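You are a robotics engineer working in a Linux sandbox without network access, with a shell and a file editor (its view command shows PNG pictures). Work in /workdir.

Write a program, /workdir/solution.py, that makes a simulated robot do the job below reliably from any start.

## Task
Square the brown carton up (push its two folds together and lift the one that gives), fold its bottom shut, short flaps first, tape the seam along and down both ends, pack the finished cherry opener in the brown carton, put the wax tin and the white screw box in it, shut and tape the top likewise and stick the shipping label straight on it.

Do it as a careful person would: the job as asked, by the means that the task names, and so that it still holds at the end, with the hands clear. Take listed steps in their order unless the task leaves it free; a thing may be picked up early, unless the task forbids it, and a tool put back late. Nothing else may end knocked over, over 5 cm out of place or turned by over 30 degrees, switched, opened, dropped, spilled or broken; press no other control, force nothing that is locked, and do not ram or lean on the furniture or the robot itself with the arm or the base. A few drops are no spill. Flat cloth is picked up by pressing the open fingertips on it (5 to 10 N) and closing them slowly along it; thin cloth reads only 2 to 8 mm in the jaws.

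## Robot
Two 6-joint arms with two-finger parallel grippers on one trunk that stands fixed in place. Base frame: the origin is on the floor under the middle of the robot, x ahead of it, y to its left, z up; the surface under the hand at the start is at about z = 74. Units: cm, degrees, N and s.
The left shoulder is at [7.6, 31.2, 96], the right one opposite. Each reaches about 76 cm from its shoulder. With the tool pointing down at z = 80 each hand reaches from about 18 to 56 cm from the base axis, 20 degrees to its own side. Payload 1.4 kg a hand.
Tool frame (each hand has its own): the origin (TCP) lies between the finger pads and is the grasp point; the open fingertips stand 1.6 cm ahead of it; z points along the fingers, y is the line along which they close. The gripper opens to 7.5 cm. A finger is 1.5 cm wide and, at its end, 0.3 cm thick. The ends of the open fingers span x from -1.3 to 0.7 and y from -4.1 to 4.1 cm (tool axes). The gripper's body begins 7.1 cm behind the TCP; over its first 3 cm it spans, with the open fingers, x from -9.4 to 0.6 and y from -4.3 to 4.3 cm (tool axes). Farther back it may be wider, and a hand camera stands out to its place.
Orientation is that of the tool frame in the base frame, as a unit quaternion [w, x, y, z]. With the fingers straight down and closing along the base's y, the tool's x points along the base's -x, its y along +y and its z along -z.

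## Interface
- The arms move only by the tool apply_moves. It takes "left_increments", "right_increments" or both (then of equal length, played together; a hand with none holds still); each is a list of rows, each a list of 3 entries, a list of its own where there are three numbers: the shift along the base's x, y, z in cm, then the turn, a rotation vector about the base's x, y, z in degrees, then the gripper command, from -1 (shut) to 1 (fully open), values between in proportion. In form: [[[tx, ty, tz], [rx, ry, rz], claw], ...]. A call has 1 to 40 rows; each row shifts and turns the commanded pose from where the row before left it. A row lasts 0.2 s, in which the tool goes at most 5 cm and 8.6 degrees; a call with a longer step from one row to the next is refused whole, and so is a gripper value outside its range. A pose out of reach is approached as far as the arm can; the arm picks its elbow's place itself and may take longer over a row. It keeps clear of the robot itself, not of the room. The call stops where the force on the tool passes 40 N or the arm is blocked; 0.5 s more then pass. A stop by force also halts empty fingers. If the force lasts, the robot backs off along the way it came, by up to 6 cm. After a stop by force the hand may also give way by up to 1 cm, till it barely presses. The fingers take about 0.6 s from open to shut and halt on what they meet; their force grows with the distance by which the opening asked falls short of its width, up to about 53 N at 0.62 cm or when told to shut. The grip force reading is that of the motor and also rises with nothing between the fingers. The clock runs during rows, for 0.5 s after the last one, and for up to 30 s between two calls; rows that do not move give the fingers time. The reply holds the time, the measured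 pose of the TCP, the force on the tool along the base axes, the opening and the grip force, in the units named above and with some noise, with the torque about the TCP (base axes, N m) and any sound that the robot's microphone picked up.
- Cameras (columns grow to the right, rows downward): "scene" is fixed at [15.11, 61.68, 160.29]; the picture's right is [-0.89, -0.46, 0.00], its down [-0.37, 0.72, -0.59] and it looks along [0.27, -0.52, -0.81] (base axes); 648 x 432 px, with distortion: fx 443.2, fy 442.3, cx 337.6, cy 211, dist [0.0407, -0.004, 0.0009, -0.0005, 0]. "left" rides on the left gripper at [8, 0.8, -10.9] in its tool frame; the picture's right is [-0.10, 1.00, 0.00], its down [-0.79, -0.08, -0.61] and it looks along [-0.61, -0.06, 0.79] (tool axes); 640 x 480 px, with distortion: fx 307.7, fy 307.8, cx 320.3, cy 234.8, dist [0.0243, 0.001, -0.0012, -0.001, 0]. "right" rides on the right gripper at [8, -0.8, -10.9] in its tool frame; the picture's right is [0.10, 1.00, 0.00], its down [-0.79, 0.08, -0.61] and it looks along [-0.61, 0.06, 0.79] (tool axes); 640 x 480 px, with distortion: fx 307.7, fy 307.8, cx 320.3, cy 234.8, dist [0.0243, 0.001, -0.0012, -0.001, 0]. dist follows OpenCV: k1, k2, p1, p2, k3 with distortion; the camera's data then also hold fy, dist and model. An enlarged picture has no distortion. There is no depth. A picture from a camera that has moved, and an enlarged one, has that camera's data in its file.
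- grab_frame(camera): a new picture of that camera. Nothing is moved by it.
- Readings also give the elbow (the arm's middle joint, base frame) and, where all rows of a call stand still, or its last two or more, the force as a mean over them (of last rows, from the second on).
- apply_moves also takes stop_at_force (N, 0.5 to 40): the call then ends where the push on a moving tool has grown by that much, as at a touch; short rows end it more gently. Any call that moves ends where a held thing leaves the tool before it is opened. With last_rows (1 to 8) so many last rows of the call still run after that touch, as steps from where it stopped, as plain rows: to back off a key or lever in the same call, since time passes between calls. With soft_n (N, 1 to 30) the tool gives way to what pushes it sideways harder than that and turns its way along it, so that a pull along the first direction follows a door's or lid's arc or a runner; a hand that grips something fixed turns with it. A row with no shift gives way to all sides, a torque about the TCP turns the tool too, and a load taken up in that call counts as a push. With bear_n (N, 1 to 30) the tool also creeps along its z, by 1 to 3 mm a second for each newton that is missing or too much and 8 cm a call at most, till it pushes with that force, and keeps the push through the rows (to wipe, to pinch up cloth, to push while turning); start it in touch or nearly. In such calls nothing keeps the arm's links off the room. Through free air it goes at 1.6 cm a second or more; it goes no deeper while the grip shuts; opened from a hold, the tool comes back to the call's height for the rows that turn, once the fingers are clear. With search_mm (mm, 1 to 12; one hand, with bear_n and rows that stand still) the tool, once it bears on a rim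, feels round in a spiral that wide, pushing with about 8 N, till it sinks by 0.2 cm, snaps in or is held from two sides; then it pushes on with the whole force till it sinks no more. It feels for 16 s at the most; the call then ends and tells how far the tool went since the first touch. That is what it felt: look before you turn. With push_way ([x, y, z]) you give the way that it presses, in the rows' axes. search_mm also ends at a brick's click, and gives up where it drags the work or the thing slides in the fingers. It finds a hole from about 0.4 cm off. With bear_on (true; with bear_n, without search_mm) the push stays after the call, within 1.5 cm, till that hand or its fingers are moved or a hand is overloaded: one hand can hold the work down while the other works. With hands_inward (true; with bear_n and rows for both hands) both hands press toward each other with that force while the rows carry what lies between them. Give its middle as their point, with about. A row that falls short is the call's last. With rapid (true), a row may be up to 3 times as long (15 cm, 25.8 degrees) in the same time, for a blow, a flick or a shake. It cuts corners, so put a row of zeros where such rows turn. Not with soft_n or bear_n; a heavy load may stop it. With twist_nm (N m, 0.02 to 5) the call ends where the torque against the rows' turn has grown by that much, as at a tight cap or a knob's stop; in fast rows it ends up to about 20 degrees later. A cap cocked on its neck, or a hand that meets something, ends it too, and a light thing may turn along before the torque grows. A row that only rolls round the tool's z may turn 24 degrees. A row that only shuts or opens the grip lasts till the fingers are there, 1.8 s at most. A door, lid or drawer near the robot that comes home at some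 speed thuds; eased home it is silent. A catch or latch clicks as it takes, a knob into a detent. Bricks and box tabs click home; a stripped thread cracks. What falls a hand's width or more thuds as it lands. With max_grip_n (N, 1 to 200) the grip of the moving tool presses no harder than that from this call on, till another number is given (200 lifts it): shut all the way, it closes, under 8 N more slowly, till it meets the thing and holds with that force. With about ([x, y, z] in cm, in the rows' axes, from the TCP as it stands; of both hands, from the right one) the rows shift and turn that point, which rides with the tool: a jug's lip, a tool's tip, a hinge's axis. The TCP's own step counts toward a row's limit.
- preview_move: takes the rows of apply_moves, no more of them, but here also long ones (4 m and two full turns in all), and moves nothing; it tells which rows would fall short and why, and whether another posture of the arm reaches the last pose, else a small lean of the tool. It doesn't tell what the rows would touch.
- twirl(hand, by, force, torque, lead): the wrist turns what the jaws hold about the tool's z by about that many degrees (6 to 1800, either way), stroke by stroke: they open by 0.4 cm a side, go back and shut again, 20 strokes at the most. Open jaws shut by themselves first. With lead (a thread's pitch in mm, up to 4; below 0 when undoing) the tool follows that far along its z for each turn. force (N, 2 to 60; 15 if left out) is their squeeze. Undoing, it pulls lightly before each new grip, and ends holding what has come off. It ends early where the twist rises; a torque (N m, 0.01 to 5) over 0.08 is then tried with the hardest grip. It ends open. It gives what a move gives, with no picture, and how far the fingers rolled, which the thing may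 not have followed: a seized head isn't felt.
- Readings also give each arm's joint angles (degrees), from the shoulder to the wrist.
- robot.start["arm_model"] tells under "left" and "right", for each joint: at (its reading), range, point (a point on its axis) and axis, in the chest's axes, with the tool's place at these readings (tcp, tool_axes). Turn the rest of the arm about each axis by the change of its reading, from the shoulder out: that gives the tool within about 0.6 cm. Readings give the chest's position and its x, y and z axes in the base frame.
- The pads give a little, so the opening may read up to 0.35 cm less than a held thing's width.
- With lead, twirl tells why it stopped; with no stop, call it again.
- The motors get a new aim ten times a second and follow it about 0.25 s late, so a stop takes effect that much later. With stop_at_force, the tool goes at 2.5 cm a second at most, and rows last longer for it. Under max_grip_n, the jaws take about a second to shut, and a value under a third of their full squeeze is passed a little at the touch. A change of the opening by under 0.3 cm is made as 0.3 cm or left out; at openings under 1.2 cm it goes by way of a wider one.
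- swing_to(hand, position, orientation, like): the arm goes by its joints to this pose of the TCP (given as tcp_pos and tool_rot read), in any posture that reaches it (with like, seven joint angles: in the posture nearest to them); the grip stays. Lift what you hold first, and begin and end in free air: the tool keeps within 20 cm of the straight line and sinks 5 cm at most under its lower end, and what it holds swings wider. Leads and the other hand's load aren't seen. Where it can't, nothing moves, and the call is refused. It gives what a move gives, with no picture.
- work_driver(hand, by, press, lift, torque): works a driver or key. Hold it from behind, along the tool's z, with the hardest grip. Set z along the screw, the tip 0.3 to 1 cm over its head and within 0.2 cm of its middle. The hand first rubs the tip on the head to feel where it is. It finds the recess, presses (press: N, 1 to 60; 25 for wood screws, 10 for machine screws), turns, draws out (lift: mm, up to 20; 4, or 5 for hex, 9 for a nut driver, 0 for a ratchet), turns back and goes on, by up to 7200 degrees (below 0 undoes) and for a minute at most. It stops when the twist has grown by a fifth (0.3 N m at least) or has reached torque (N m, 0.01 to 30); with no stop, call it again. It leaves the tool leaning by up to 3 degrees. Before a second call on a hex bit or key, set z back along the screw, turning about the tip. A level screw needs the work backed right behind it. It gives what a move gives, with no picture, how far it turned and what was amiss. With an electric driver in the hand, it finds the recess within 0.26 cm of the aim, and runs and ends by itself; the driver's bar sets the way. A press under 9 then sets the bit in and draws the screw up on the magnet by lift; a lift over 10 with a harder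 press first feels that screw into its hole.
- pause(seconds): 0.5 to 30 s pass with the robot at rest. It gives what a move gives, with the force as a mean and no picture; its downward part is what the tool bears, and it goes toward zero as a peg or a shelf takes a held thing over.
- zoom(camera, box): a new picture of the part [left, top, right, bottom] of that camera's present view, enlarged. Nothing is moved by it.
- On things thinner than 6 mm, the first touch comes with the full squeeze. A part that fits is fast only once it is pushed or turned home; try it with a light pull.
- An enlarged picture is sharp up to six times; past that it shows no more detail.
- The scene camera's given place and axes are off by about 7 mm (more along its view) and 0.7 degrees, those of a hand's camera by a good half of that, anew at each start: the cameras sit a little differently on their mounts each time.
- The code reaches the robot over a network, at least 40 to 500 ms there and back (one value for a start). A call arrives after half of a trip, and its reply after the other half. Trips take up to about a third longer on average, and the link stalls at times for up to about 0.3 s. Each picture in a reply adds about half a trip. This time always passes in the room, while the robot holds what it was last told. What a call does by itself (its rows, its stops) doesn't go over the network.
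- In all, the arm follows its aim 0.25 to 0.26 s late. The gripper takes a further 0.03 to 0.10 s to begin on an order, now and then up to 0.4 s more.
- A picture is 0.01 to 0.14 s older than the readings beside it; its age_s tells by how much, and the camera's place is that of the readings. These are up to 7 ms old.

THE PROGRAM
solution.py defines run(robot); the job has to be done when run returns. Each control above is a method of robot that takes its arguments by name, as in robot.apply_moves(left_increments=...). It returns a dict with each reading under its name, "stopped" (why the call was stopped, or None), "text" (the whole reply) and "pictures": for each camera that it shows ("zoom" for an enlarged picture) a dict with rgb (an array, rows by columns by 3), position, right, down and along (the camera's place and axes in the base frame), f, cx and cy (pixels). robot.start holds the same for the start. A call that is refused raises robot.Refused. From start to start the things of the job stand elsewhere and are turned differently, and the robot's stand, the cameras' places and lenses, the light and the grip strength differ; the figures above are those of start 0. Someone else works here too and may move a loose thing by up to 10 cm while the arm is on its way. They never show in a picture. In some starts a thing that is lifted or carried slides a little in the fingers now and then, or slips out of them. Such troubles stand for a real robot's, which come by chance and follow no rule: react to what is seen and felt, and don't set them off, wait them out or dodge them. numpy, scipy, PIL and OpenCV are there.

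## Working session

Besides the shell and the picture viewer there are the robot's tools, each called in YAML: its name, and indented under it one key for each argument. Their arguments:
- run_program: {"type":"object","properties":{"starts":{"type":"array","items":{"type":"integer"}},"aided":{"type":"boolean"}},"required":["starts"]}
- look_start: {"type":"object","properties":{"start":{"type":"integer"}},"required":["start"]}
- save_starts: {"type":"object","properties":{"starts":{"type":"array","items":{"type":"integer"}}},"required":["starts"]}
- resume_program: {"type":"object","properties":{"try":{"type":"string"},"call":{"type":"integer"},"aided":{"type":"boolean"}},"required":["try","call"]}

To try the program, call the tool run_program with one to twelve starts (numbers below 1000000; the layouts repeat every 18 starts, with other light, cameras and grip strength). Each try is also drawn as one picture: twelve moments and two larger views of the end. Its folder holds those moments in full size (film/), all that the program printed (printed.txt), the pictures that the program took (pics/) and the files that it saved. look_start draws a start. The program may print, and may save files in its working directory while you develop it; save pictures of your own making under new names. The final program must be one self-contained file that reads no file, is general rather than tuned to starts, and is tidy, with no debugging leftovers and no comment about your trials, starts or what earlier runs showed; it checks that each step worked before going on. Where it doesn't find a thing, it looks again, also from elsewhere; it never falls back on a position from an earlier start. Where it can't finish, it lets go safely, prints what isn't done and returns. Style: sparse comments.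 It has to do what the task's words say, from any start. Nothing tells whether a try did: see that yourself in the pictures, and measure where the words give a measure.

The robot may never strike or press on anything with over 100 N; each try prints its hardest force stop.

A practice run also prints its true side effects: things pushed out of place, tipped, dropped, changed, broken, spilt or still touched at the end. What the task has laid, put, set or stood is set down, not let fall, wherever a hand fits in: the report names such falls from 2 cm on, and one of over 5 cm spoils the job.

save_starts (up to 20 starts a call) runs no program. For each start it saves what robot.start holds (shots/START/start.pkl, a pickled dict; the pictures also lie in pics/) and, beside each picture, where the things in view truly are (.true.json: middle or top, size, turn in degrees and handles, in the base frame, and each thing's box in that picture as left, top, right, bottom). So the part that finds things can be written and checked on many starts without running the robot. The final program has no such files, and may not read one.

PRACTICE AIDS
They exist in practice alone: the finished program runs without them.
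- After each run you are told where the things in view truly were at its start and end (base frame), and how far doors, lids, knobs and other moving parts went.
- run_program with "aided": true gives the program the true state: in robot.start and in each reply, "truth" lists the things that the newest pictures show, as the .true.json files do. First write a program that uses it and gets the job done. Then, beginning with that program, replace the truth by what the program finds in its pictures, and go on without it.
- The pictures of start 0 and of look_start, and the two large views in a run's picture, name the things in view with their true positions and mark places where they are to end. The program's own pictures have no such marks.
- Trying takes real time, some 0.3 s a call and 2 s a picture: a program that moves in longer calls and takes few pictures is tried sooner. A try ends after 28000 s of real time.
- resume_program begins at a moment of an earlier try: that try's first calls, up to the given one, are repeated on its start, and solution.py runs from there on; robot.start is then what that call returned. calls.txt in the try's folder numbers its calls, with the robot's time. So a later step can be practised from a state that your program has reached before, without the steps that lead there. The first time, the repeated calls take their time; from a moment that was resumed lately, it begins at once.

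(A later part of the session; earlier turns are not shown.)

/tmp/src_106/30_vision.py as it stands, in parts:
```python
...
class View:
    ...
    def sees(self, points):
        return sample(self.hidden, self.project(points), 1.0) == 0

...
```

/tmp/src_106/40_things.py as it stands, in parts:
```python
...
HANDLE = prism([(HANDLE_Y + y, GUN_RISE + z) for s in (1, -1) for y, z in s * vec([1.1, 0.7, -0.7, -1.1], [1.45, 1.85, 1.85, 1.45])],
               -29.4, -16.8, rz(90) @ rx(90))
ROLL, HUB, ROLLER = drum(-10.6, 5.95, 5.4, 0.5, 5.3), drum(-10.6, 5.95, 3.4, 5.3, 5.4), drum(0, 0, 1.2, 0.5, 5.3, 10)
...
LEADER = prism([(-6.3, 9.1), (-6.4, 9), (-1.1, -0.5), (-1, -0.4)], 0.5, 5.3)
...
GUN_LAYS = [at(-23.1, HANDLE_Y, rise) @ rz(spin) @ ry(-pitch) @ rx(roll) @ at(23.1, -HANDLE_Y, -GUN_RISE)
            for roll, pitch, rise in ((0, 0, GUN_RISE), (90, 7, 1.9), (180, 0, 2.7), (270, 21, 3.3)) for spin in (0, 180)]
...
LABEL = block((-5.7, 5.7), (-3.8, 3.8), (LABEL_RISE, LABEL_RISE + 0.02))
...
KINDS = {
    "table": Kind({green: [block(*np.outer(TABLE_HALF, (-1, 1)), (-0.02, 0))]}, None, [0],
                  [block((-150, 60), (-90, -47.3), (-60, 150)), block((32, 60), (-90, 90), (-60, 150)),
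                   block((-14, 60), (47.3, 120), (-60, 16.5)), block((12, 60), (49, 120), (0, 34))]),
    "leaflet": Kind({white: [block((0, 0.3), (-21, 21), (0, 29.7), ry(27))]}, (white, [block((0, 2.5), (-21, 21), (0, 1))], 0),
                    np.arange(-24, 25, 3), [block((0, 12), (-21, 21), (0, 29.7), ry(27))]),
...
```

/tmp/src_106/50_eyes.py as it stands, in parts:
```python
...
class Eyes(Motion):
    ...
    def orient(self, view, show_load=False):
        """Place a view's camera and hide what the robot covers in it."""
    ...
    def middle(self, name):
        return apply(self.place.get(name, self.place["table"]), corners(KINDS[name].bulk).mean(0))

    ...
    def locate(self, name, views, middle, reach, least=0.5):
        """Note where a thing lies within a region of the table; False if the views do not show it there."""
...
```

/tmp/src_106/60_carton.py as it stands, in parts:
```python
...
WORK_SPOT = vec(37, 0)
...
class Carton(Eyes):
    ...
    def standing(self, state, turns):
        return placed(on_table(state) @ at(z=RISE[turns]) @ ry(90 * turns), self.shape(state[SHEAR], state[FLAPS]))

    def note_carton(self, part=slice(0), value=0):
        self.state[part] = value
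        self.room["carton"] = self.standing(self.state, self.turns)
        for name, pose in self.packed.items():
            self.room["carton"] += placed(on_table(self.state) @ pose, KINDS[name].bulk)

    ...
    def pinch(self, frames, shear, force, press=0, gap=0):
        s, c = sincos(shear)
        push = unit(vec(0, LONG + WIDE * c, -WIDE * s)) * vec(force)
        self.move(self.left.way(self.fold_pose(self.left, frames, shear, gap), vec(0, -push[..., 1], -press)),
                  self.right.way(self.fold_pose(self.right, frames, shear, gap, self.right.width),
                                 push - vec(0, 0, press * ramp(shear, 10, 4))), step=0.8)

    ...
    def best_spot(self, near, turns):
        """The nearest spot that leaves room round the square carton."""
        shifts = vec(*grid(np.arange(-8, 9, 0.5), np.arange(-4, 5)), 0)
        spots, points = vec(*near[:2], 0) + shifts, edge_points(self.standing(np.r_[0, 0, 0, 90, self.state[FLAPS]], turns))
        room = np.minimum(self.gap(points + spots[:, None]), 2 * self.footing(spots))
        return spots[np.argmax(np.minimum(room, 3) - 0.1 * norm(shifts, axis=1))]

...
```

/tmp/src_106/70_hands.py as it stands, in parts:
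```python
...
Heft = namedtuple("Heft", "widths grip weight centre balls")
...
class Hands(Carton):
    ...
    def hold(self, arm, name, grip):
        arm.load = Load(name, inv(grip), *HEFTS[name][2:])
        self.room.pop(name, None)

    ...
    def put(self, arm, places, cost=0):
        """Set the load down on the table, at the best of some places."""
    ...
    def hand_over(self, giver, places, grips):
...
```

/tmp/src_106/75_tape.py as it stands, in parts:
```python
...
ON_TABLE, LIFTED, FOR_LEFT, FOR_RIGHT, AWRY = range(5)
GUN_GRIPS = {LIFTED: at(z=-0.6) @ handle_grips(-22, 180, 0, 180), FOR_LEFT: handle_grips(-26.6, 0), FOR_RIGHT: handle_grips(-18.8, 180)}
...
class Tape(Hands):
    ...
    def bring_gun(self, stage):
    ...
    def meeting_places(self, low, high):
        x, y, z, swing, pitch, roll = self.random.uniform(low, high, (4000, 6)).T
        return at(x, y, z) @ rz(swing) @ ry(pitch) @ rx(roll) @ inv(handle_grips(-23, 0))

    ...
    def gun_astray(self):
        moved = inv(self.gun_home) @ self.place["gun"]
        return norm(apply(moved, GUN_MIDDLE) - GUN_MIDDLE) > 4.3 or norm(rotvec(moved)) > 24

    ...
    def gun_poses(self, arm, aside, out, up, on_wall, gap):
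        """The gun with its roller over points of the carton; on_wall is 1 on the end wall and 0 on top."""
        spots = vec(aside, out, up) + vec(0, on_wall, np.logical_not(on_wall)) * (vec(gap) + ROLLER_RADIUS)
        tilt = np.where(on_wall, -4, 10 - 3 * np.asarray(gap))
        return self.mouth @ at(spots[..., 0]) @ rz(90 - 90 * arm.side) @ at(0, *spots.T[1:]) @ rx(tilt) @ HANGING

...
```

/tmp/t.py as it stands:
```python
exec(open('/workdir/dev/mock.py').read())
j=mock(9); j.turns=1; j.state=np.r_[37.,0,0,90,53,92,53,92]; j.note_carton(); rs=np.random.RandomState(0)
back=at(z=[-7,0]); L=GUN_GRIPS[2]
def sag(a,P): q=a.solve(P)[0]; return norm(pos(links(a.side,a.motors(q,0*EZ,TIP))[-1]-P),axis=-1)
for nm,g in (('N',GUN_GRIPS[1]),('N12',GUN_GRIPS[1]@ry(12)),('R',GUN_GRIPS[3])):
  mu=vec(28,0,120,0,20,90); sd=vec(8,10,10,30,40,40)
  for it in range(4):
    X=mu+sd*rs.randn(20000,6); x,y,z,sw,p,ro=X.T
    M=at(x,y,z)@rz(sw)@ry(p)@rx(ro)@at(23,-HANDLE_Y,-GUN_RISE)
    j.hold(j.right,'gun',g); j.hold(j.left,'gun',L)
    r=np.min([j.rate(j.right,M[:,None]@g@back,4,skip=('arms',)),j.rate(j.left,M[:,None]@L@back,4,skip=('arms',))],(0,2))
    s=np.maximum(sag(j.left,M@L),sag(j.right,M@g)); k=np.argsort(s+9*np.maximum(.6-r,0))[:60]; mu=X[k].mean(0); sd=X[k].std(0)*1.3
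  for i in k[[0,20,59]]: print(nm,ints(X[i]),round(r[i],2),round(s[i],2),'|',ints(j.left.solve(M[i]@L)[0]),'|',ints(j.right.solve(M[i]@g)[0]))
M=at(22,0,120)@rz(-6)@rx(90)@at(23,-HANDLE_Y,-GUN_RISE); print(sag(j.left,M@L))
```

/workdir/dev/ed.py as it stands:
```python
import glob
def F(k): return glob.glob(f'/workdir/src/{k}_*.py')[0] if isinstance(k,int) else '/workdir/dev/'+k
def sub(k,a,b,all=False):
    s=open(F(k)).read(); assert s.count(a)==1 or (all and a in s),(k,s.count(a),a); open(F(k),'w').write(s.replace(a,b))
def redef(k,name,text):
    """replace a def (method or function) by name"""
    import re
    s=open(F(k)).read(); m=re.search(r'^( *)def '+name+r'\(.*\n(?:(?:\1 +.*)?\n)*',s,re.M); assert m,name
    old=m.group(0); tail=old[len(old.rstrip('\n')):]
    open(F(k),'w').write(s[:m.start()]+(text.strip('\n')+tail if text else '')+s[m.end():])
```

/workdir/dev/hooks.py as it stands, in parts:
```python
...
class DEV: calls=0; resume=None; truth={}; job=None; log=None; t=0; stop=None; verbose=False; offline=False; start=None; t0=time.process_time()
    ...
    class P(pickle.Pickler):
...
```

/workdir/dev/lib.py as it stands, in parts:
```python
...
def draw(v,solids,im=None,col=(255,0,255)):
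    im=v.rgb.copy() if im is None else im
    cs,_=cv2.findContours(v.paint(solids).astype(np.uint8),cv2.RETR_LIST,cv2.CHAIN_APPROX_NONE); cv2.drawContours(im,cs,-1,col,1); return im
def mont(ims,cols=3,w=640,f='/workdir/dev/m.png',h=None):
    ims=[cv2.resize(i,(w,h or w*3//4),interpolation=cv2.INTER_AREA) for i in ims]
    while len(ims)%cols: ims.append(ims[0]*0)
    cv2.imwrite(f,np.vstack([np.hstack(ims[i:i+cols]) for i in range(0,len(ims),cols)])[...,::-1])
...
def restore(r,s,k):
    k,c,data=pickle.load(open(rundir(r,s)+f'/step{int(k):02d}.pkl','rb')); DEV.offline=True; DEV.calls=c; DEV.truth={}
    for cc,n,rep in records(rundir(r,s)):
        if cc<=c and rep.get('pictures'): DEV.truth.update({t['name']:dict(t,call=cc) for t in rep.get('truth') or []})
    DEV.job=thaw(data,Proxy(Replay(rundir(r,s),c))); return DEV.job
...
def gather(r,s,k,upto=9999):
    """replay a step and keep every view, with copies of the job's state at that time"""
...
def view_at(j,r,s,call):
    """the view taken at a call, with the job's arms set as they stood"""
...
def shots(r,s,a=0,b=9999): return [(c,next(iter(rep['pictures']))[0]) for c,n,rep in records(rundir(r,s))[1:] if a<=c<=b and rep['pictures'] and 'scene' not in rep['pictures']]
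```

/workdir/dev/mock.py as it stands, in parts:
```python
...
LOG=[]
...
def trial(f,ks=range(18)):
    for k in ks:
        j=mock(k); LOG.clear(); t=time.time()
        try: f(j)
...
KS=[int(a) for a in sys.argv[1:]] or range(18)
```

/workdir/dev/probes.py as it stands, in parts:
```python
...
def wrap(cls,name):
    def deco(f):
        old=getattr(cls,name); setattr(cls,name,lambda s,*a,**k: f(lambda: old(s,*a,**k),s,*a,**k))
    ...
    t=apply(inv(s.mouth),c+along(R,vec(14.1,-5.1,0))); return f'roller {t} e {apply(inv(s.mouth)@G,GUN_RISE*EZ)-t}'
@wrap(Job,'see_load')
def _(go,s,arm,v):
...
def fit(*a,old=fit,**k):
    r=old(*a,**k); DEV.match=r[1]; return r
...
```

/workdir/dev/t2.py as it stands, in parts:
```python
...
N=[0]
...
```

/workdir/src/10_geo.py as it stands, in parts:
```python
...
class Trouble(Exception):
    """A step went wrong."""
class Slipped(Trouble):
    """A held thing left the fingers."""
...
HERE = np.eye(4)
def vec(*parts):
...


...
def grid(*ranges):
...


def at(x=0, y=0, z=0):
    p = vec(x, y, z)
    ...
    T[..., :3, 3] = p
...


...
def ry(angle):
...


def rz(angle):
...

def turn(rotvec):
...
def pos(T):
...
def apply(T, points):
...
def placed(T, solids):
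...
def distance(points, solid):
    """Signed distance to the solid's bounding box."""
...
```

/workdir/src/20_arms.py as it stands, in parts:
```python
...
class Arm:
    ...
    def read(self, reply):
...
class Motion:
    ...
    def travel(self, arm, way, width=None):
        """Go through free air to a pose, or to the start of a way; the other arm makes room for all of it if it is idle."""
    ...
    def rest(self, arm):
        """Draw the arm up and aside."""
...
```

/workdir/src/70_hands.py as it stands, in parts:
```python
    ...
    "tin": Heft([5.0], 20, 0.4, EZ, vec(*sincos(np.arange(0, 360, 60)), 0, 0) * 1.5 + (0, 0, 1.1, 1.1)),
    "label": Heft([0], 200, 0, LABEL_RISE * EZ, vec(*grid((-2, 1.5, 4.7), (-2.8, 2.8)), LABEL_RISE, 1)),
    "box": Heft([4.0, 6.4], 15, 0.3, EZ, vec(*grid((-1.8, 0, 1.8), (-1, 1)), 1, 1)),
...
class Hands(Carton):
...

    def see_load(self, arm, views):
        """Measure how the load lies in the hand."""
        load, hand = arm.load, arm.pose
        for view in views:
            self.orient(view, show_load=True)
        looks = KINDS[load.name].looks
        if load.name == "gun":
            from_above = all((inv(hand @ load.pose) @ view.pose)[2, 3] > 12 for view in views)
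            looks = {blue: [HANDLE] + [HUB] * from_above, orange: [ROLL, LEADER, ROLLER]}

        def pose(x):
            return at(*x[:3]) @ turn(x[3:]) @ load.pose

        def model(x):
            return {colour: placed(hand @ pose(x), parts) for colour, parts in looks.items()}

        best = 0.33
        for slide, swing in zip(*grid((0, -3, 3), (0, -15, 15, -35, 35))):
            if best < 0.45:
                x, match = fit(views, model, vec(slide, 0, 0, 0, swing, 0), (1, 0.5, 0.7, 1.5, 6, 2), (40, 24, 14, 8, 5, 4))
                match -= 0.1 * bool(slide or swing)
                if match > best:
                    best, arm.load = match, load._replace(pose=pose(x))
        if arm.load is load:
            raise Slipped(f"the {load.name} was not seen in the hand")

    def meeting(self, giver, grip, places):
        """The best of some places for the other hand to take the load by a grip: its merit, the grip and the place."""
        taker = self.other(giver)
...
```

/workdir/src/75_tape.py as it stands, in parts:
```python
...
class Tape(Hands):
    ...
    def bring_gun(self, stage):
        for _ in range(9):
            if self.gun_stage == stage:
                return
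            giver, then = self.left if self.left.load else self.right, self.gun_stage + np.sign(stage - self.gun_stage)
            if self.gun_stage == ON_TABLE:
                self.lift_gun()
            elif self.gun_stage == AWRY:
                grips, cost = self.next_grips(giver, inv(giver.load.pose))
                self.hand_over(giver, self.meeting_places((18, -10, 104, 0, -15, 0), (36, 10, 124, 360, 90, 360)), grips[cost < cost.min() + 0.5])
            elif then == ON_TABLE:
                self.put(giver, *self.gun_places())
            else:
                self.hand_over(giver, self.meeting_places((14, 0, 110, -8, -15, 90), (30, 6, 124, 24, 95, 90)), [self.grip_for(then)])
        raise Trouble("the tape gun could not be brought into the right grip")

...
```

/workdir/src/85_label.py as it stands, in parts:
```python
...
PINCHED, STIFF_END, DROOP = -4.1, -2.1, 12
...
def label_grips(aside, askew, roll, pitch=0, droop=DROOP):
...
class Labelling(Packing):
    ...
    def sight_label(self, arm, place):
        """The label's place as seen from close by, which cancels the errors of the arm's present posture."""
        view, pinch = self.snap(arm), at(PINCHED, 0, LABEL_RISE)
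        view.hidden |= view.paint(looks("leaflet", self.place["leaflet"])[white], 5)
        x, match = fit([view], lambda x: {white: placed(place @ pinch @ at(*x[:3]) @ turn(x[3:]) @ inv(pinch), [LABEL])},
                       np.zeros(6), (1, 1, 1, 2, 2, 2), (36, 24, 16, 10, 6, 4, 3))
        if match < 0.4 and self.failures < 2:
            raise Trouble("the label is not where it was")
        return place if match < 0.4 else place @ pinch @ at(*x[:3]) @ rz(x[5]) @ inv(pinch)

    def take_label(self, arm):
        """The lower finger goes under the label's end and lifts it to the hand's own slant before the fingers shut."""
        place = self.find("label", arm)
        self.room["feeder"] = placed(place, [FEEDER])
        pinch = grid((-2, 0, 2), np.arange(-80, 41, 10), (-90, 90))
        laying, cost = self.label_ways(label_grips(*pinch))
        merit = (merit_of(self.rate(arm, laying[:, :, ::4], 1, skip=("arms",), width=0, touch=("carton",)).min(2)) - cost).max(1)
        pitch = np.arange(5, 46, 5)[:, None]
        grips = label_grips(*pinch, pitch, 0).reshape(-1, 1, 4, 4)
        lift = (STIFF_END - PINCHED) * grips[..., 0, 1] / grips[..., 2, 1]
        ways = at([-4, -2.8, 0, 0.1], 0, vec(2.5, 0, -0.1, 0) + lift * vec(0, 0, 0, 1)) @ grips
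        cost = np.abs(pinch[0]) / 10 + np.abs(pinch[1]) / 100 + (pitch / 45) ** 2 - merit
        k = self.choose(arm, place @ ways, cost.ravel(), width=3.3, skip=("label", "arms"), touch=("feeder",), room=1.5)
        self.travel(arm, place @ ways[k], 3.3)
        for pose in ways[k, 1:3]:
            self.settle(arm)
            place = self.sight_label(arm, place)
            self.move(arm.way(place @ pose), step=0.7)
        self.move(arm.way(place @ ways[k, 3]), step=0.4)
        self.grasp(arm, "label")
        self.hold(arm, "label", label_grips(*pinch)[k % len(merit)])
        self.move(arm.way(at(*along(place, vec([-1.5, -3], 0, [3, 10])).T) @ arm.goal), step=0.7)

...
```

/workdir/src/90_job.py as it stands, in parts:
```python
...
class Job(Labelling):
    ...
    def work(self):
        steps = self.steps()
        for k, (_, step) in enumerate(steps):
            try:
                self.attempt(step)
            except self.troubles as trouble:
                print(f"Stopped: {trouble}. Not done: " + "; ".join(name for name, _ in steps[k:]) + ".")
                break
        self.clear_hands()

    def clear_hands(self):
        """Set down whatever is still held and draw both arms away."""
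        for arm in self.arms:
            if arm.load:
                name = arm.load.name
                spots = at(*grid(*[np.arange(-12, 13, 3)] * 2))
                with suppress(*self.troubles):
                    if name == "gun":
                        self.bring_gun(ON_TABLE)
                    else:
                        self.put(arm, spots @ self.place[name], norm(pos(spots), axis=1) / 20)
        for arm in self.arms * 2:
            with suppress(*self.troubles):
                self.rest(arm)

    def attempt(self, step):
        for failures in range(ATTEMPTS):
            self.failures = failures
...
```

```bash
cd /workdir && cat > /tmp/a.py <<'E'
exec(open('/workdir/dev/lib.py').read())
j,V=gather(106,204,12,649); ims=[]
print([c for c in V if c>610])
for c in [c for c in V if c>620][:4]+[c for c in V if c>645]:
    v=V[c]; P,L=(V[max(V)] if 627<c<632 else v).loads[1]; P=v.loads[1][0]; im=draw(v,placed(P@L.pose,[ROLL,ROLLER,HANDLE,LEADER])); ims.append(draw(v,j.standing(j.state,-1),im,(0,255,0)))
mont(ims,3,600)
E
SRC=/tmp/src_106 dev/py /tmp/a.py 2>&1 | tail -5
```

```text
  File "<string>", line 54, in <module>
  File "<string>", line 24, in hooks
  File "probes.py", line 107, in <module>
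  File "probes.py", line 15, in deco
AttributeError: type object 'Job' has no attribute 'sight_label'. Did you mean: 'stick_label'?
```

```bash
cd /workdir && sed -i 's/^    def deco(f):$/    def deco(f):\n        if not hasattr(cls,name): return/' dev/probes.py; SRC=/tmp/src_106 dev/py /tmp/a.py 2>&1 | tail -5
```

```text
[612, 624, 626, 628, 630, 643, 645, 647, 649]
```

View /workdir/dev/m.png

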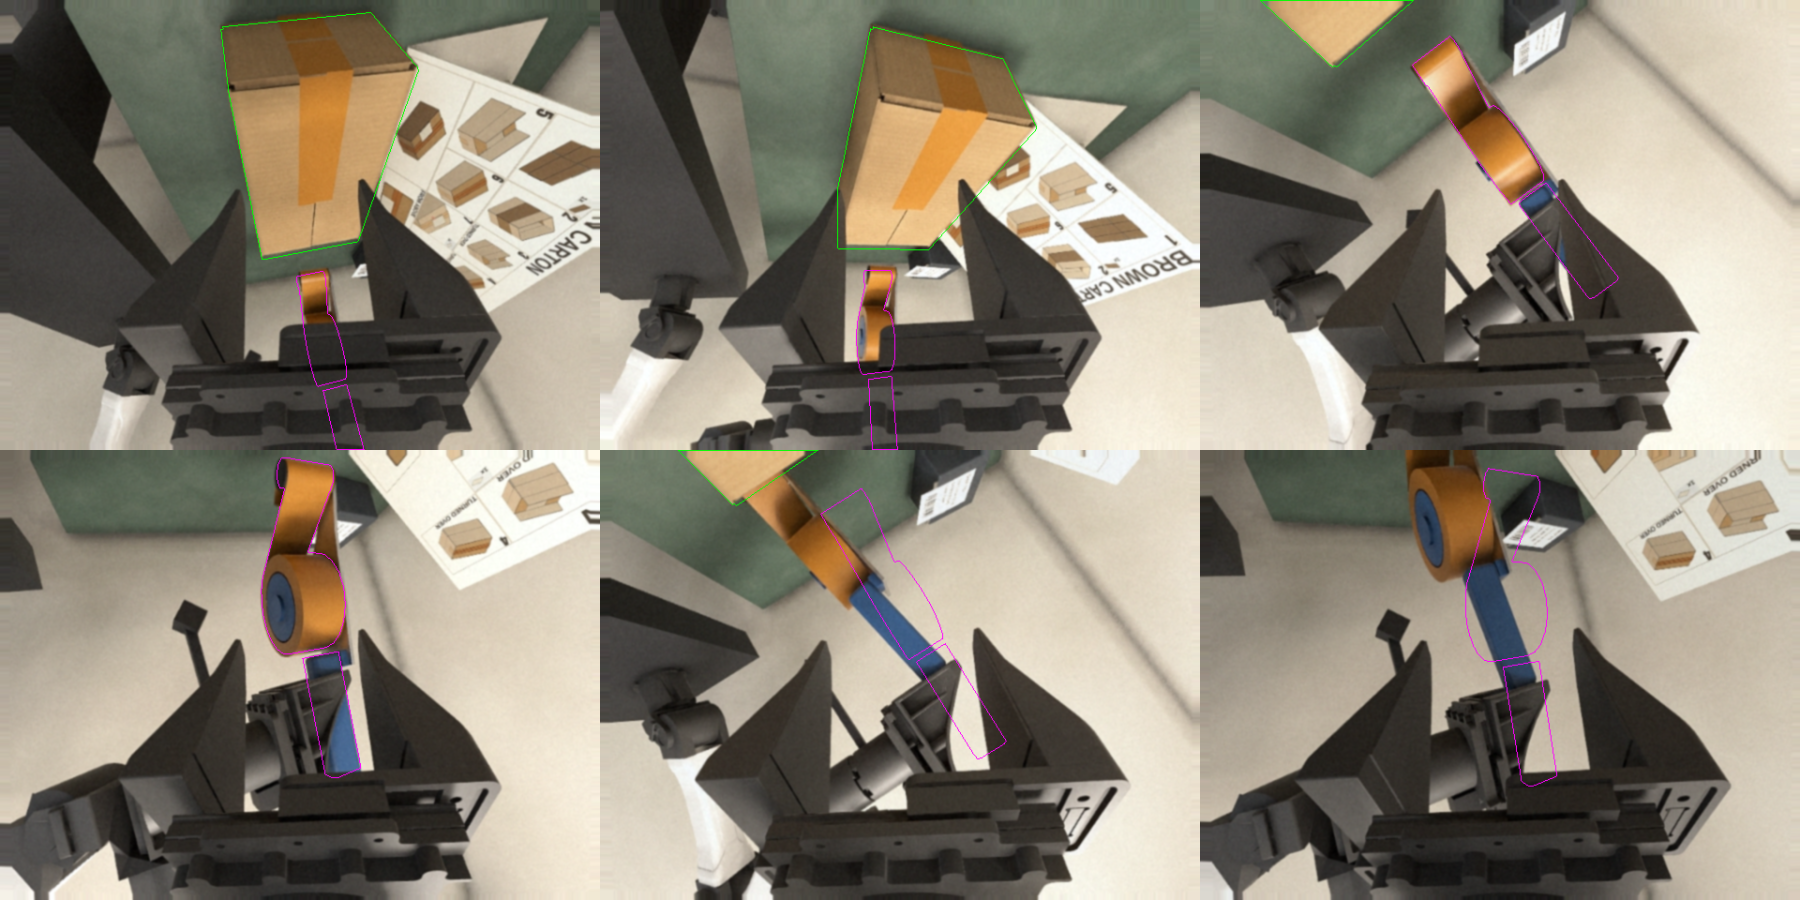

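```bash
cd /workdir && grep -n "see_load" src/*.py dev/probes.py | cut -c1-220; cat > /tmp/e.py <<'E'
exec(open('/workdir/dev/ed.py').read())
redef(70,'see_load','''
    def see_load(self, arm, views):
        """Measure how the load lies in the hand; it may have slid and swung in the fingers."""
        load, hand = arm.load, arm.pose
        for view in views:
            self.orient(view, show_load=True)
        parts = KINDS[load.name].looks
        if load.name == "gun":
            from_above = all((inv(hand @ load.pose) @ view.pose)[2, 3] > 12 for view in views)
            parts = {blue: [HANDLE] + [HUB] * from_above, orange: [ROLL, LEADER, ROLLER]}

        def pose(x):
            return at(*x[:3]) @ turn(x[3:]) @ guess

        def model(x):
            return {colour: placed(hand @ pose(x), solids) for colour, solids in parts.items()}

        best = 0.33
        for slide, swing in sorted(vec(*grid(np.arange(-9, 10, 3), (0, -15, 15, -35, 35))), key=lambda by: norm(by / (1, 6))):
            guess = ry(swing) @ load.pose @ at(slide)
            if best < 0.45 and (not slide or distance(pos(inv(guess)), KINDS[load.name].bulk[0]) < 2):
                x, match = fit(views, model, np.zeros(6), (1, 0.5, 0.7, 1.5, 6, 2), (40, 24, 14, 8, 5, 4))
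                match -= 0.1 * bool(slide or swing)
                if match > best:
                    best, arm.load = match, load._replace(pose=pose(x))
        if arm.load is load:
            raise Slipped(f"the {load.name} was not seen in the hand")
''')
sub(70,'"label": Heft([0],','"label": Heft([0, 0.8],')
sub(85,'''        pitch = np.arange(5, 46, 5)[:, None]
        grips = label_grips(*pinch, pitch, 0).reshape(-1, 1, 4, 4)
        lift = (STIFF_END - PINCHED) * grips[..., 0, 1] / grips[..., 2, 1]
        ways = at([-4, -2.8, 0, 0.1], 0, vec(2.5, 0, -0.1, 0) + lift * vec(0, 0, 0, 1)) @ grips
        cost = np.abs(pinch[0]) / 10 + np.abs(pinch[1]) / 100 + (pitch / 45) ** 2 - merit
''','''        pitch, rise = grid(np.arange(0, 41, 5), np.arange(0, 31, 10))
        grips = label_grips(*pinch, pitch[:, None], -rise[:, None])
        bend, twist = grips[..., 0, 1] / grips[..., 2, 1], grips[..., 1, 1] / grips[..., 2, 1]
        ways = at([-4, -2.8, 0, 0.1], 0, vec(2.5, 0, -0.1, (STIFF_END - PINCHED) * bend.ravel())) @ grips.reshape(-1, 1, 4, 4)
        cost = np.abs(pinch[0]) / 10 + np.abs(pinch[1]) / 100 + 1.3 * bend ** 2 + 3 * twist ** 2 - merit
''')
E
python3 /tmp/e.py; cat > /tmp/a.py <<'E'
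exec(open('/workdir/dev/lib.py').read())
j,V=gather(106,204,12,649); L=j.right.load; ims=[]
S=[c for c,n in shots(106,204,645)]; print(S)
for c in (649,661,673,685,697,709,721):
    cs=[k for k in S if k<=c][-2:]; j.right.load=L
    vs=[view_at(j,106,204,k) for k in cs]; t=time.time()
    try: j.see_load(j.right,vs); print(pos(inv(j.right.load.pose)),j.gun_stage,time.time()-t)
    except Trouble as e: print(c,e)
    ims.append(draw(vs[1],placed(j.right.pose@j.right.load.pose,[ROLL,ROLLER,HANDLE,LEADER])))
mont(ims,4,400)
j=restore(108,5,13); j.failures=2; print(shots(108,5,36)); v=view_at(j,108,5,38); j.locate('label',[v],j.middle('label'),30); pl=j.place['label']
for c,n in shots(108,5,39):
    v=view_at(j,108,5,c); j.snap=lambda a: v; pl=j.sight_label(j.right,pl); im=v.rgb.copy(); im[v.hidden]//=2
ims.append(draw(v,placed(pl,[LABEL]),im))
mont(ims,4,400)
E
dev/py /tmp/a.py 2>&1 | tail -22
```

```text
src/70_hands.py:99:    def see_load(self, arm, views):
src/70_hands.py:144:        self.see_load(giver, [self.snap(taker)])
src/75_tape.py:216:        self.see_load(arm, [self.look(holder, roll, (22, 36), vec(x * arm.side, holder.side, 0.3), 20, ("carton",)) for x in (0.15, 0.7)])
src/80_pack.py:109:            self.see_load(arm, [self.snap(arm)])
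src/85_label.py:67:        self.see_load(arm, [self.look(self.left, corners(placed(arm.pose @ arm.load.pose, [LABEL])), (22, 30), vec(0, 0.5, 1), 20)])
dev/probes.py:65:@wrap(Job,'see_load')
[645, 647, 649, 655, 657, 659, 661, 667, 669, 671, 673, 679, 681, 683, 685, 691, 693, 695, 697, 703, 705, 707, 709, 715, 717, 719, 721, 728]
#649 load r [10.6 -0.2 -2. ] [-0. 11.6 -1.2] m0.69
[-29.9   3.3   2. ] 4 0.6911666393280029
#661 load r [10.7 -0.3 -1.9] [-0.9 11.4 -1.1] m0.70
[-29.9   3.1   2.1] 4 0.6812055110931396
#673 load r [10.8 -0.5 -1.8] [-0.8 11.1 -1.2] m0.81
[-30.1   3.    2.2] 4 0.6829876899719238
#685 load r [10.7 -0.3 -1.9] [-0.2 11.3 -1. ] m0.58
[-29.9   3.1   2.1] 4 0.7445480823516846
#697 load r [10.7 -0.4 -1.8] [0.2 10.9 -1.5] m0.72
[-30.    3.1   2.1] 4 0.7424929141998291
#709 load r [10.6 -0.5 -1.8] [0.3 10.7 -2.5] m0.60
[-29.8   3.2   2.1] 4 0.6714529991149902
#721 load r [10.7 -0.4 -1.6] [0.3 11. -1.6] m0.63
[-29.9   3.2   2.4] 4 0.6647036075592041
[(38, 'r'), (40, 'r'), (43, 'r')]
#38 locate label 75 -30 -35
#40 sight [0.5 0.5 0.5] 0.21 m0.48
#43 sight [-0. -0. 0.] 0.0 m0.05
```

View /workdir/dev/m.png

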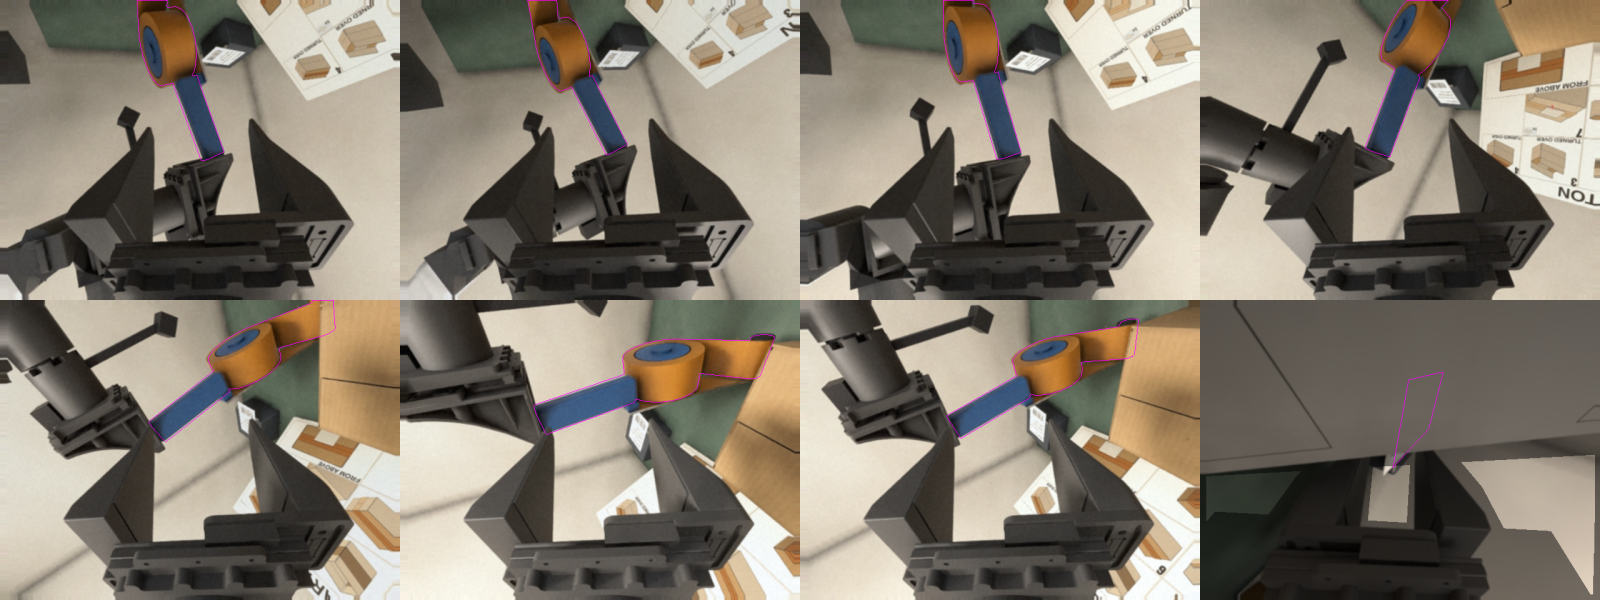

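```bash
cd /workdir && cat > /tmp/e.py <<'E'
exec(open('/workdir/dev/ed.py').read())
sub(85,'''[white], 5)
''','''[white], 5)
        if not view.sees(apply(place @ pinch, vec(0, [0, 2], 0))).all():
            return place
''')
sub(75,'''for x in (0.15, 0.7)])
''','''for x in (0.15, 0.7)])
        if self.gun_stage == AWRY:
            raise Slipped("the tape gun has slid in the hand")
''')
sub(75,'''                self.hand_over(giver, self.meeting_places((18, -10, 104, 0, -15, 0), (36, 10, 124, 360, 90, 360)), grips[cost < cost.min() + 0.5])
''','''                dip = 55 if inv(giver.load.pose)[0, 3] < -28 else -15  # held by its very end, the gun must hang
                self.hand_over(giver, self.meeting_places((18, -10, 104, 0, dip, 0), (36, 10, 124, 360, 90, 360)), grips[cost < cost.min() + 0.5])
''')
redef(90,'clear_hands','''
    def clear_hands(self):
        """Set down whatever is still held and draw both arms away."""
        if any(arm.load and arm.load.name == "gun" for arm in self.arms):
            with suppress(*self.troubles):
                self.bring_gun(ON_TABLE)
        for arm in self.arms:
            if arm.load:
                name, (x, y, spin) = arm.load.name, grid(*[np.arange(-18, 19, 3)] * 2, np.arange(-180, 180, 30))
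                middle, lays = at(*self.middle(name)), np.array(GUN_LAYS[::2] if name == "gun" else [HERE])
                places = at(x, y) @ middle @ rz(spin) @ inv(middle) @ self.place[name] @ lays[:, None]
                with suppress(*self.troubles):
                    self.put(arm, places.reshape(-1, 4, 4), np.tile(norm(vec(x, y, spin / 6), axis=1) / 30, len(lays)))
        for arm in self.arms * 2:
            with suppress(*self.troubles):
                self.rest(arm)
''')
E
python3 /tmp/e.py; cat dev/t2.py dev/t6.py dev/both; ls dev; sed -n 1,139p src/80_pack.py
```

```text
exec(open('/workdir/dev/mock.py').read())
def desc(a):
    g=inv(a.load.pose); return f'{a.name[0]}({g[0,3]:.0f} z{ints(g[:3,2]*9)} x{g[0,0]:.0f})'
@wrap(Job,'meeting')
def _(go,s,*a): r=go(); s.mm=max(getattr(s,'mm',-9),r[0]); return r
@wrap(Job,'hand_over')
def _(go,s,g,*a): s.mm=-9; go(); LOG.append(f'>{s.mm:.2f} {desc(s.other(g))}')
@wrap(Job,'pick')
def _(go,s,a,*r): go(); LOG.append('pick '+desc(a))
def choose(s,arm,ways,cost=0,old=Motion.choose,**how):
    k=old(s,arm,ways,cost,**how)
    if s.best(arm,ways,cost,**how)[0]<-.2: raise Trouble('no room')
    return k
Motion.choose=choose
N=[0]
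def f(j):
    N[0]+=1; R=np.random.RandomState(N[0]+100*KS[0])
    for a in j.arms: a.base=at(-.7); a.idle=True
    j.turns=R.choice([1,-1]); j.sealed=j.turns<0; j.state[3:]=90,53,95,53,95; j.note_carton(slice(3),j.best_spot(WORK_SPOT,j.turns))
    if j.sealed:
        for n in('opener','tin','box'): del j.room[n]
    j.gun_home=j.place['gun']; j.gun_in_use=True; del j.room['gun']
    while True:
        k=R.choice([0,0,2,4,4,6]); p=vec(R.uniform(25,50),R.uniform(-40,35),R.uniform(0,360)); P=on_table(p)@at(*-GUN_MIDDLE)@GUN_LAYS[k]; E=edge_points(placed(P,KINDS['gun'].bulk))
        if j.gap(E,())>.5 and j.footing(E).min()>-LYING-2: break
    j.note('gun',P); LOG.append(f'lay{k//2} {ints(p)}:')
    j.bring_gun(FOR_LEFT); j.bring_gun(ON_TABLE); LOG.append(j.gun_astray())
WARN=0;trial(f,KS)
"""noisy whole-job mock: args = layout+18*seed"""
src=open('/workdir/dev/t.py').read(); exec(src[:src.index('def f(j)')])
R=np.random.RandomState(0); _mock=mock
def mock(k):
    R.seed(k); j=_mock(k%18); j.random.seed(k); G=at(R.uniform(-1.2,.3),R.uniform(-.5,.5))@rz(R.uniform(-1,1))
    for n in list(j.place): j.note(n,G@j.place[n]@at(*R.randn(2)*.3)@rz(R.randn()*.7*(n!='table')))
    j.room['feeder']=placed(j.place['label'],[FEEDER]); j.state[:2]=apply(G,vec(*j.state[:2],0))[:2]; j.note_carton()
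    for a in j.arms: a.base=at(*R.randn(3)*.3); a.offset=R.randn(6)*(1,.5,.6,2.8,1,1.7); a.idle=True; a.relax()
    j.robot.P={a.name:links(a.side,a.q-a.offset)[-1] for a in j.arms}
    return j
def am(s,**k):
    for a in s.job.arms:
        s.P[a.name]=links(a.side,a.solve(a.goal)[0]-a.offset)[-1]; s.w[a.name]=max(a.width,HEFTS[a.load.name].widths[0] if a.load else s.thick)
    s.rows+=max(len(v) for n,v in k.items() if 'incr' in n)+3; return dict(s.rep(),sent=[s.P[a.name] for a in s.job.arms],heard='rip')
Mock.apply_moves=am
def fc(s,v,state,turns,*a,**k):
    x=state.copy()
    if sys._getframe(1).f_code.co_name!='confirm_carton' and norm(x[:4]-getattr(s,'last',0))>.01: x[:3]+=R.randn(3)*(.45,.4,.8)+(.3,0,0); s.last=x[:4].copy()
    return x,1
Job.fit_carton=fc
@wrap(Job,'crease')
def _(go,s,*a): go(); s.state[:3]+=R.randn(3)*(.3,.2,.7)
@wrap(Job,'prop_poses')
def _(go,s,*a): r=go(); s.props=max(getattr(s,'props',-9),r[0]); return r
@wrap(Job,'crease')
def _(go,s,*a):
    s.props=-9; go()
    if s.props<-.7: LOG.append(f'prop{s.props:.1f}')
def sl(s,a,v): a.load=a.load._replace(pose=at(*R.randn(3)*.3)@turn(R.randn(3)*(.4,2,.8))@a.load.pose)
Job.see_load=sl
def f(j):
    for k,(n,step) in enumerate(j.steps()):
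        n=len(LOG)
        if k:
            try: step()
            finally:
                if len(LOG)>n: LOG.insert(n,f'[{k}]')
WARN=0;trial(f,KS)
#!/bin/bash
cd /workdir; dev/py $1 0 1 2 3 4 5 6 7 8 > /tmp/o1 2>&1 & dev/py $1 9 10 11 12 13 14 15 16 17 > /tmp/o2 2>&1; wait; cat /tmp/o1 /tmp/o2
blk.py
blk2.py
blk3.py
blk4.py
both
build.py
c1.py
c2.py
c3.py
c4.py
cases.py
ckpt.py
coll.py
com.py
cs.py
d1.py
dbg.py
dg
dry.py
ed.py
fm.py
gunh.py
harvest.py
hooks.py
kin.py
last.sh
lay.py
lib.py
m.png
mk.py
mock.py
mont.py
mot.py
mv.py
ov.py
pr
probes.py
py
rep.py
scenes0.png
scenes1.png
t.py
t2.py
t3.py
t5.py
t6.py
tipcheck.py
tips.py
truth0.json
truth1.json
truth10.json
truth11.json
truth13.json
truth15.json
truth16.json
truth2.json
truth3.json
truth4.json
truth5.json
truth7.json
tx.py
vdbg.py
vis.py
why.py
x.py
x2.py
x3.py
x4.py
x5.py


# ---------------------------------------------------------------- packing

FLOOR = 2 * BOARD
RESTS = at([2.1, 8.1, -8.7], 0, 1.9)  # flat places on the opener, clear of where the short flaps swing
BETWEEN_NUTS = 5.6  # the opening that fits between the opener's bracket and its thumb nuts
FAR_OUT = 62
HEIGHTS = vec(26, 22, 19, 16, 12, 8, 4, 1.5)


def grips_on(name):
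    """Grips in a thing's frame, with the hand leaning toward its camera, and what each costs."""
    if name == "opener":
        spin, tilt = grid((0, 180), (0, -12, -24))
        return at(-3.5, 0, 3.6) @ rz(spin) @ ry(180 - tilt), np.abs(tilt) ** 0.5 / 5
    spin, askew, tilt, short = grid(np.arange(0, 360, 90), np.arange(-42, 43, 7), (0, 10, 20, 30, 40, 48, 54), (0, 1, 2))
    cost = (tilt / 80) ** 2 + (short * 2 if name == "tin" else short / 4 + (askew / 35) ** 2 + spin % 180 / 600)
    return at(z=1.8 + 0.5 * ramp(tilt, 45, 54)) @ rz(spin + askew) @ at(-short) @ ry(180 - tilt), cost


class Packing(Tape):
    """Lowers the opener to the carton's floor, and sets the small things on it."""

    def way_in(self, arm, name, grip):
        """The best way from above the flaps down to a free place, and its rating. High up, the hand leans toward its shoulder."""
        spots, askew = [FLOOR * EZ], vec(0)
        if name != "opener":
            spots, askew = pos(self.packed["opener"] @ RESTS), vec(0, -10, 10)
        if "tin" in self.packed:
            tin = pos(self.packed["tin"])
            spots = [p for p in spots if norm(p - tin) > 5.3] + [tin + TIN_HIGH * EZ] * int(abs(tin[1]) < 5.5)
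        places = on_table(self.state) @ np.concatenate([at(*p) @ rz(askew - 90 * arm.side - yaw(grip)) for p in spots])
        how = dict(room=1, skip=("arms", name), touch=("top",))
        cost = np.repeat(np.abs(spots) @ (0, 0.07, 0.4), len(askew))
        below, k = self.best(arm, at(z=HEIGHTS[-2:]) @ places[:, None] @ grip, cost, **how)
        pitch, slant, level = (a[:, None] for a in grid(np.arange(0, 25, 6), np.arange(0, 31, 6), (2, 6, 10)))
        share, middle = ramp(HEIGHTS, level, HEIGHTS[0]), at(*pos(places[k]))
        ways = at(0, 0.5 * arm.side * (HEIGHTS > 10), HEIGHTS) @ middle @ rx(-arm.side * slant * share) @ ry(-pitch * share) @ inv(middle) @ places[k] @ grip
        above, k = self.best(arm, ways[:, :-2], (pitch + slant)[:, 0] / 300, **how)
        return above if name == "opener" else min(above, below + 0.5), ways[k]

    def plan_packing(self, name):
        """How well a thing can be packed from where it lies, by which hand, and what each grip then costs."""
        grips, cost = grips_on(name)
        kinds = np.round(grips[:, 2, 2] + (grips[:, 1, 1] if name == "opener" else 0), 3)
        plans = []
        for arm in self.arms:
            inward = np.zeros(len(grips))
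            for kind in set(kinds):
                grip = grips[kinds == kind][cost[kinds == kind].argmin()]
                arm.load = Load(name, inv(grip), *HEFTS[name][2:])
                inward[kinds == kind] = self.way_in(arm, name, grip)[0]
                arm.load = None
            total = cost + np.clip(0.6 - inward, 0, 1)
            plans.append(((self.rate_grips(arm, name, self.place[name] @ grips) - total).max(), arm, total))
        return max(plans, key=lambda plan: plan[0])

    def draw_near(self, arm, name):
        """Drag a small thing that lies too far out for the jaws, by the fingertips on its top."""
        (s, c), pull = sincos(np.arange(-40, 41, 10)[:, None]), vec(0, 0, 4, 8, 8)
        tracks = at(-c * pull, s * pull) @ self.place[name]
        track = tracks[np.argmax(self.gap(apply(tracks, corners(KINDS[name].bulk)), (name,)).clip(max=5).sum(1) + 4 * c[:, 0])]
        askew, tilt, roll, aside = grid(np.arange(-42, 43, 7), np.arange(40, 71, 5), np.arange(-100, 101, 20), (-1, 0, 1))
        hands = at(-0.7, aside, TIN_HIGH + 0.3) @ rz(askew) @ ry(180 - tilt) @ rz(roll) @ BY_TIP
        ways = at(z=[3, 0, 0, 0, 3]) @ at(*pos(track).T) @ hands[:, None]
        way = ways[self.choose(arm, ways, np.abs(aside) / 4, width=0, skip=("arms",), touch=(name,), room=1.5)]
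        self.travel(arm, way, 0)
        self.settle(arm)
        self.move(arm.way(way, np.outer([0, 4, 4, 4, 0], -EZ)), step=0.7)
        self.find(name, arm)

    def take_up(self, name):
        """Pick a thing up for packing; one that lies awkwardly is first set down in a handier place."""
        spot, grips = pos(self.find(name, self.left)), grips_on(name)[0]
        if min(distance(spot, solid) for solid in self.room["carton"]) < 11 and self.plan_packing(name)[0] < -0.5:
            self.see_carton()
            self.slide_carton(self.best_spot(self.state[:2] + 5 * unit(self.state[:2] - spot[:2]), self.turns), 1)
        for tries in range(3):
            merit, arm, cost = self.plan_packing(name)
            if self.place[name][0, 3] > FAR_OUT and self.rate_grips(arm, name, self.place[name] @ grips).max() < -1:
                self.draw_near(arm, name)
                merit, arm, cost = self.plan_packing(name)
            self.pick(arm, name, grips, cost, BETWEEN_NUTS if name == "opener" else OPEN)
            if merit > 0.25 or tries == 2:
                return arm
            x, y, spin = grid(np.arange(-15, 13, 3), np.arange(-12, 13, 3), (0, -25, 25))
            places, good = at(x, y) @ self.place[name] @ rz(spin), np.argsort(cost)[:60]
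            merits = (self.rate_grips(arm, name, places[:, None] @ grips[good]) - cost[good]).max(1)
            tight = np.maximum(3 - self.gap(apply(places, corners(KINDS[name].bulk)), ()), 0)
            self.put(arm, places, tight + norm(vec(x, y, spin / 5), axis=1) / 80 - merits)

    def pack(self, name):
        arm = next((arm for arm in self.arms if arm.load), None)
        if not arm:
            if name not in self.room and self.see_inside(name):
                return
            if name == "opener":
                self.see_carton()
                self.centre_carton()
            arm = self.take_up(name)
        self.lower_in(arm, name)
        if not self.see_inside(name):
            raise Trouble(f"the {name} is not in the carton")

    def lower_in(self, arm, name):
        self.see_carton()
        if name == "opener":
            self.see_load(arm, [self.snap(arm)])
        rating, way = self.way_in(arm, name, inv(arm.load.pose))
        if rating < -0.5 - self.daring:
            raise Trouble(f"the {name} does not go in as it is held")
        self.travel(arm, way)
        for poses in np.split(way, [2, 4]):
            self.settle(arm)
            self.move(arm.way(poses), step=1)
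            if (arm.pose - arm.goal)[2, 3] > 1.2:
                self.move(arm.way(way[way[:, 2, 3] > arm.goal[2, 3]][::-1]))
                raise Trouble(f"the {name} caught on the carton")
        self.settle(arm)
        self.shift(arm, -HEIGHTS[-1] * EZ, step=1)
        self.let_go(arm, min(arm.opening + 2, OPEN))
        del self.room[name]
        self.move(arm.way(way[::-1]))

    def see_inside(self, name):
        """Whether a patch of the thing's colour shows in the carton; its place there is noted."""
        floor, spots = on_table(self.state), vec(*np.meshgrid(np.arange(-7.5, 8, 0.5), np.arange(-14, 14.5, 0.5)), FLOOR + 3)
        colour, views = {"opener": cherry, "tin": lemon_or_glare, "box": white_or_blue}[name], []
        free = name == "opener" or distance(spots, placed(self.packed["opener"], [BRACKET])[0]) > 0.3
        for arm in self.arms:
            views.append(self.look(arm, apply(floor, spots[::56, ::30].reshape(-1, 3)), (30, 42), EZ, 14, ("carton",)))
            share = cv2.blur(shown(views, colour, apply(floor, spots))[0] * free, (7, 7), borderType=cv2.BORDER_CONSTANT)
            if share.max() > 0.6:
                lengthwise = at(z=FLOOR) @ rz(90 * np.sign(yaw(self.place[name])))
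                self.packed[name] = lengthwise if name == "opener" else at(*spots[share > share.max() - 0.1].mean(0) - 1.1 * EZ)
                self.note_carton()
                return True
        return False
```

```bash
cd /workdir && cat > dev/t7.py <<'E'
src=open('/workdir/dev/t2.py').read(); exec(src[:src.index('def f(j)')])
def f(j):
    N[0]+=1; R=np.random.RandomState(N[0]+100*KS[0])
    for a in j.arms: a.base=at(-.7); a.idle=True
    j.turns=R.choice([1,-1]); j.sealed=j.turns<0; j.state[3:]=90,90,90,90,90; j.note_carton(slice(3),j.best_spot(WORK_SPOT,j.turns))
    a=j.right; j.hold(a,'gun',GUN_GRIPS[FOR_RIGHT]); j.travel(a,j.gun_poses(a,0,18,4,1,0)@inv(a.load.pose))
    d=R.uniform(3.5,11); a.load=a.load._replace(pose=ry(R.uniform(0,12))@a.load.pose@at(d)); LOG.append(f'd{d:.0f}')
    if N[0]%3: j.bring_gun(FOR_RIGHT)
    else:
        def no(s): raise Trouble('x')
        j.bring_gun=no; t=time.time(); j.clear_hands(); LOG.append(f'clear {[bool(a.load) for a in j.arms]} {j.gun_astray()} {time.time()-t:.0f}')
WARN=0;trial(f,KS)
E
dev/both dev/t7.py | cut -c1-220; cat dev/t.py | head -40 | cut -c1-200
```

```text
0 d11 >-0.04 l(-27 z0 0 9 x-1) >0.46 r(-19 z0 0 -9 x1) | 49s cpu1
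1 d5 >0.41 l(-19 z0 9 0 x-1) >0.82 r(-22 z6 -7 0 x-1) >0.88 l(-27 z0 9 0 x1) >-0.25 r(-22 z0 0 -9 x-1) >0.56 l(-27 z0 0 9 x1) >0.89 r(-19 z0 0 -9 x1) | 143s cpu4
2 d4 clear [False, False] True 1 | 28s cpu1
3 d10 >-0.38 l(-27 z0 0 9 x-1) >0.47 r(-19 z0 0 -9 x1) | 48s cpu0
4 d4 >0.92 l(-27 z0 0 9 x1) >0.97 r(-19 z0 0 -9 x1) | 38s cpu1
5 d11 clear [False, False] True 1 | 27s cpu1
6 d5 >0.25 l(-19 z0 9 0 x-1) >0.83 r(-22 z6 -7 0 x-1) >0.88 l(-27 z0 9 0 x1) >-0.25 r(-22 z0 0 -9 x-1) >0.56 l(-27 z0 0 9 x1) >0.89 r(-19 z0 0 -9 x1) | 139s cpu3
7 d4 >0.92 l(-27 z0 0 9 x1) >0.94 r(-19 z0 0 -9 x1) | 37s cpu1
8 d6 clear [False, False] True 1 | 25s cpu1
9 d8 >0.14 l(-22 z6 0 7 x-1) >-0.45 r(-19 z0 9 0 x-1) >0.01 l(-27 z0 0 9 x1) >0.89 r(-19 z0 0 -9 x1) | 102s cpu2
10 d4 >0.93 l(-27 z0 0 9 x1) >0.96 r(-19 z0 0 -9 x1) | 38s cpu1
11 d10 clear [False, False] True 1 | 29s cpu1
12 d6 >0.25 l(-19 z0 9 0 x-1) >0.84 r(-22 z6 -7 0 x-1) >0.88 l(-27 z0 9 0 x1) >-0.25 r(-22 z0 0 -9 x-1) >0.56 l(-27 z0 0 9 x1) >0.89 r(-19 z0 0 -9 x1) | 138s cpu3
13 d5 >0.41 l(-19 z0 9 0 x-1) >0.81 r(-22 z6 -7 0 x-1) >0.88 l(-27 z0 9 0 x1) >-0.25 r(-22 z0 0 -9 x-1) >0.56 l(-27 z0 0 9 x1) >0.89 r(-19 z0 0 -9 x1) | 143s cpu3
14 d9 clear [False, False] True 1 | 28s cpu1
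15 d8 >0.24 l(-22 z6 0 7 x-1) >-0.44 r(-19 z0 9 0 x-1) >-0.04 l(-27 z0 0 9 x1) >0.86 r(-19 z0 0 -9 x1) | 100s cpu2
16 d6 >0.15 l(-19 z0 9 0 x-1) >0.80 r(-22 z6 -7 0 x-1) >0.88 l(-27 z0 9 0 x1) >-0.25 r(-22 z0 0 -9 x-1) >0.56 l(-27 z0 0 9 x1) >0.89 r(-19 z0 0 -9 x1) | 143s cpu3
17 d7 clear [False, False] True 1 | 30s cpu1
exec(open('/workdir/dev/mock.py').read())
def inside_(s,n):
    if not getattr(s,'dropped',None)==n: return False
    P=inv(on_table(s.state))@s.place[n]; s.packed[n]=at(z=FLOOR)@rz(90*np.sign(yaw(s.place[n]))) if n=='opener' else at(*pos(P)[:2],FLOOR+1.9); s.note_carton(); return True
Job.see_inside=inside_
@wrap(Job,'lower_in')
def _(go,s,a,n): go(); s.dropped=n
@wrap(Job,'see_tape')
def _(go,s):
    go()
    for a in s.arms: s.bare[a.name][:]=s.state[4]<75
def f(j):
    for a in j.arms: a.base=at(-.7); a.idle=True
    for k,(n,step) in enumerate(j.steps()):
        if k: step(); LOG.append(f'[{k}:{ints(j.state[:2])}]' if k in(1,2,4,5,6,7,12) else '')
WARN=.2;trial(f,KS)
```

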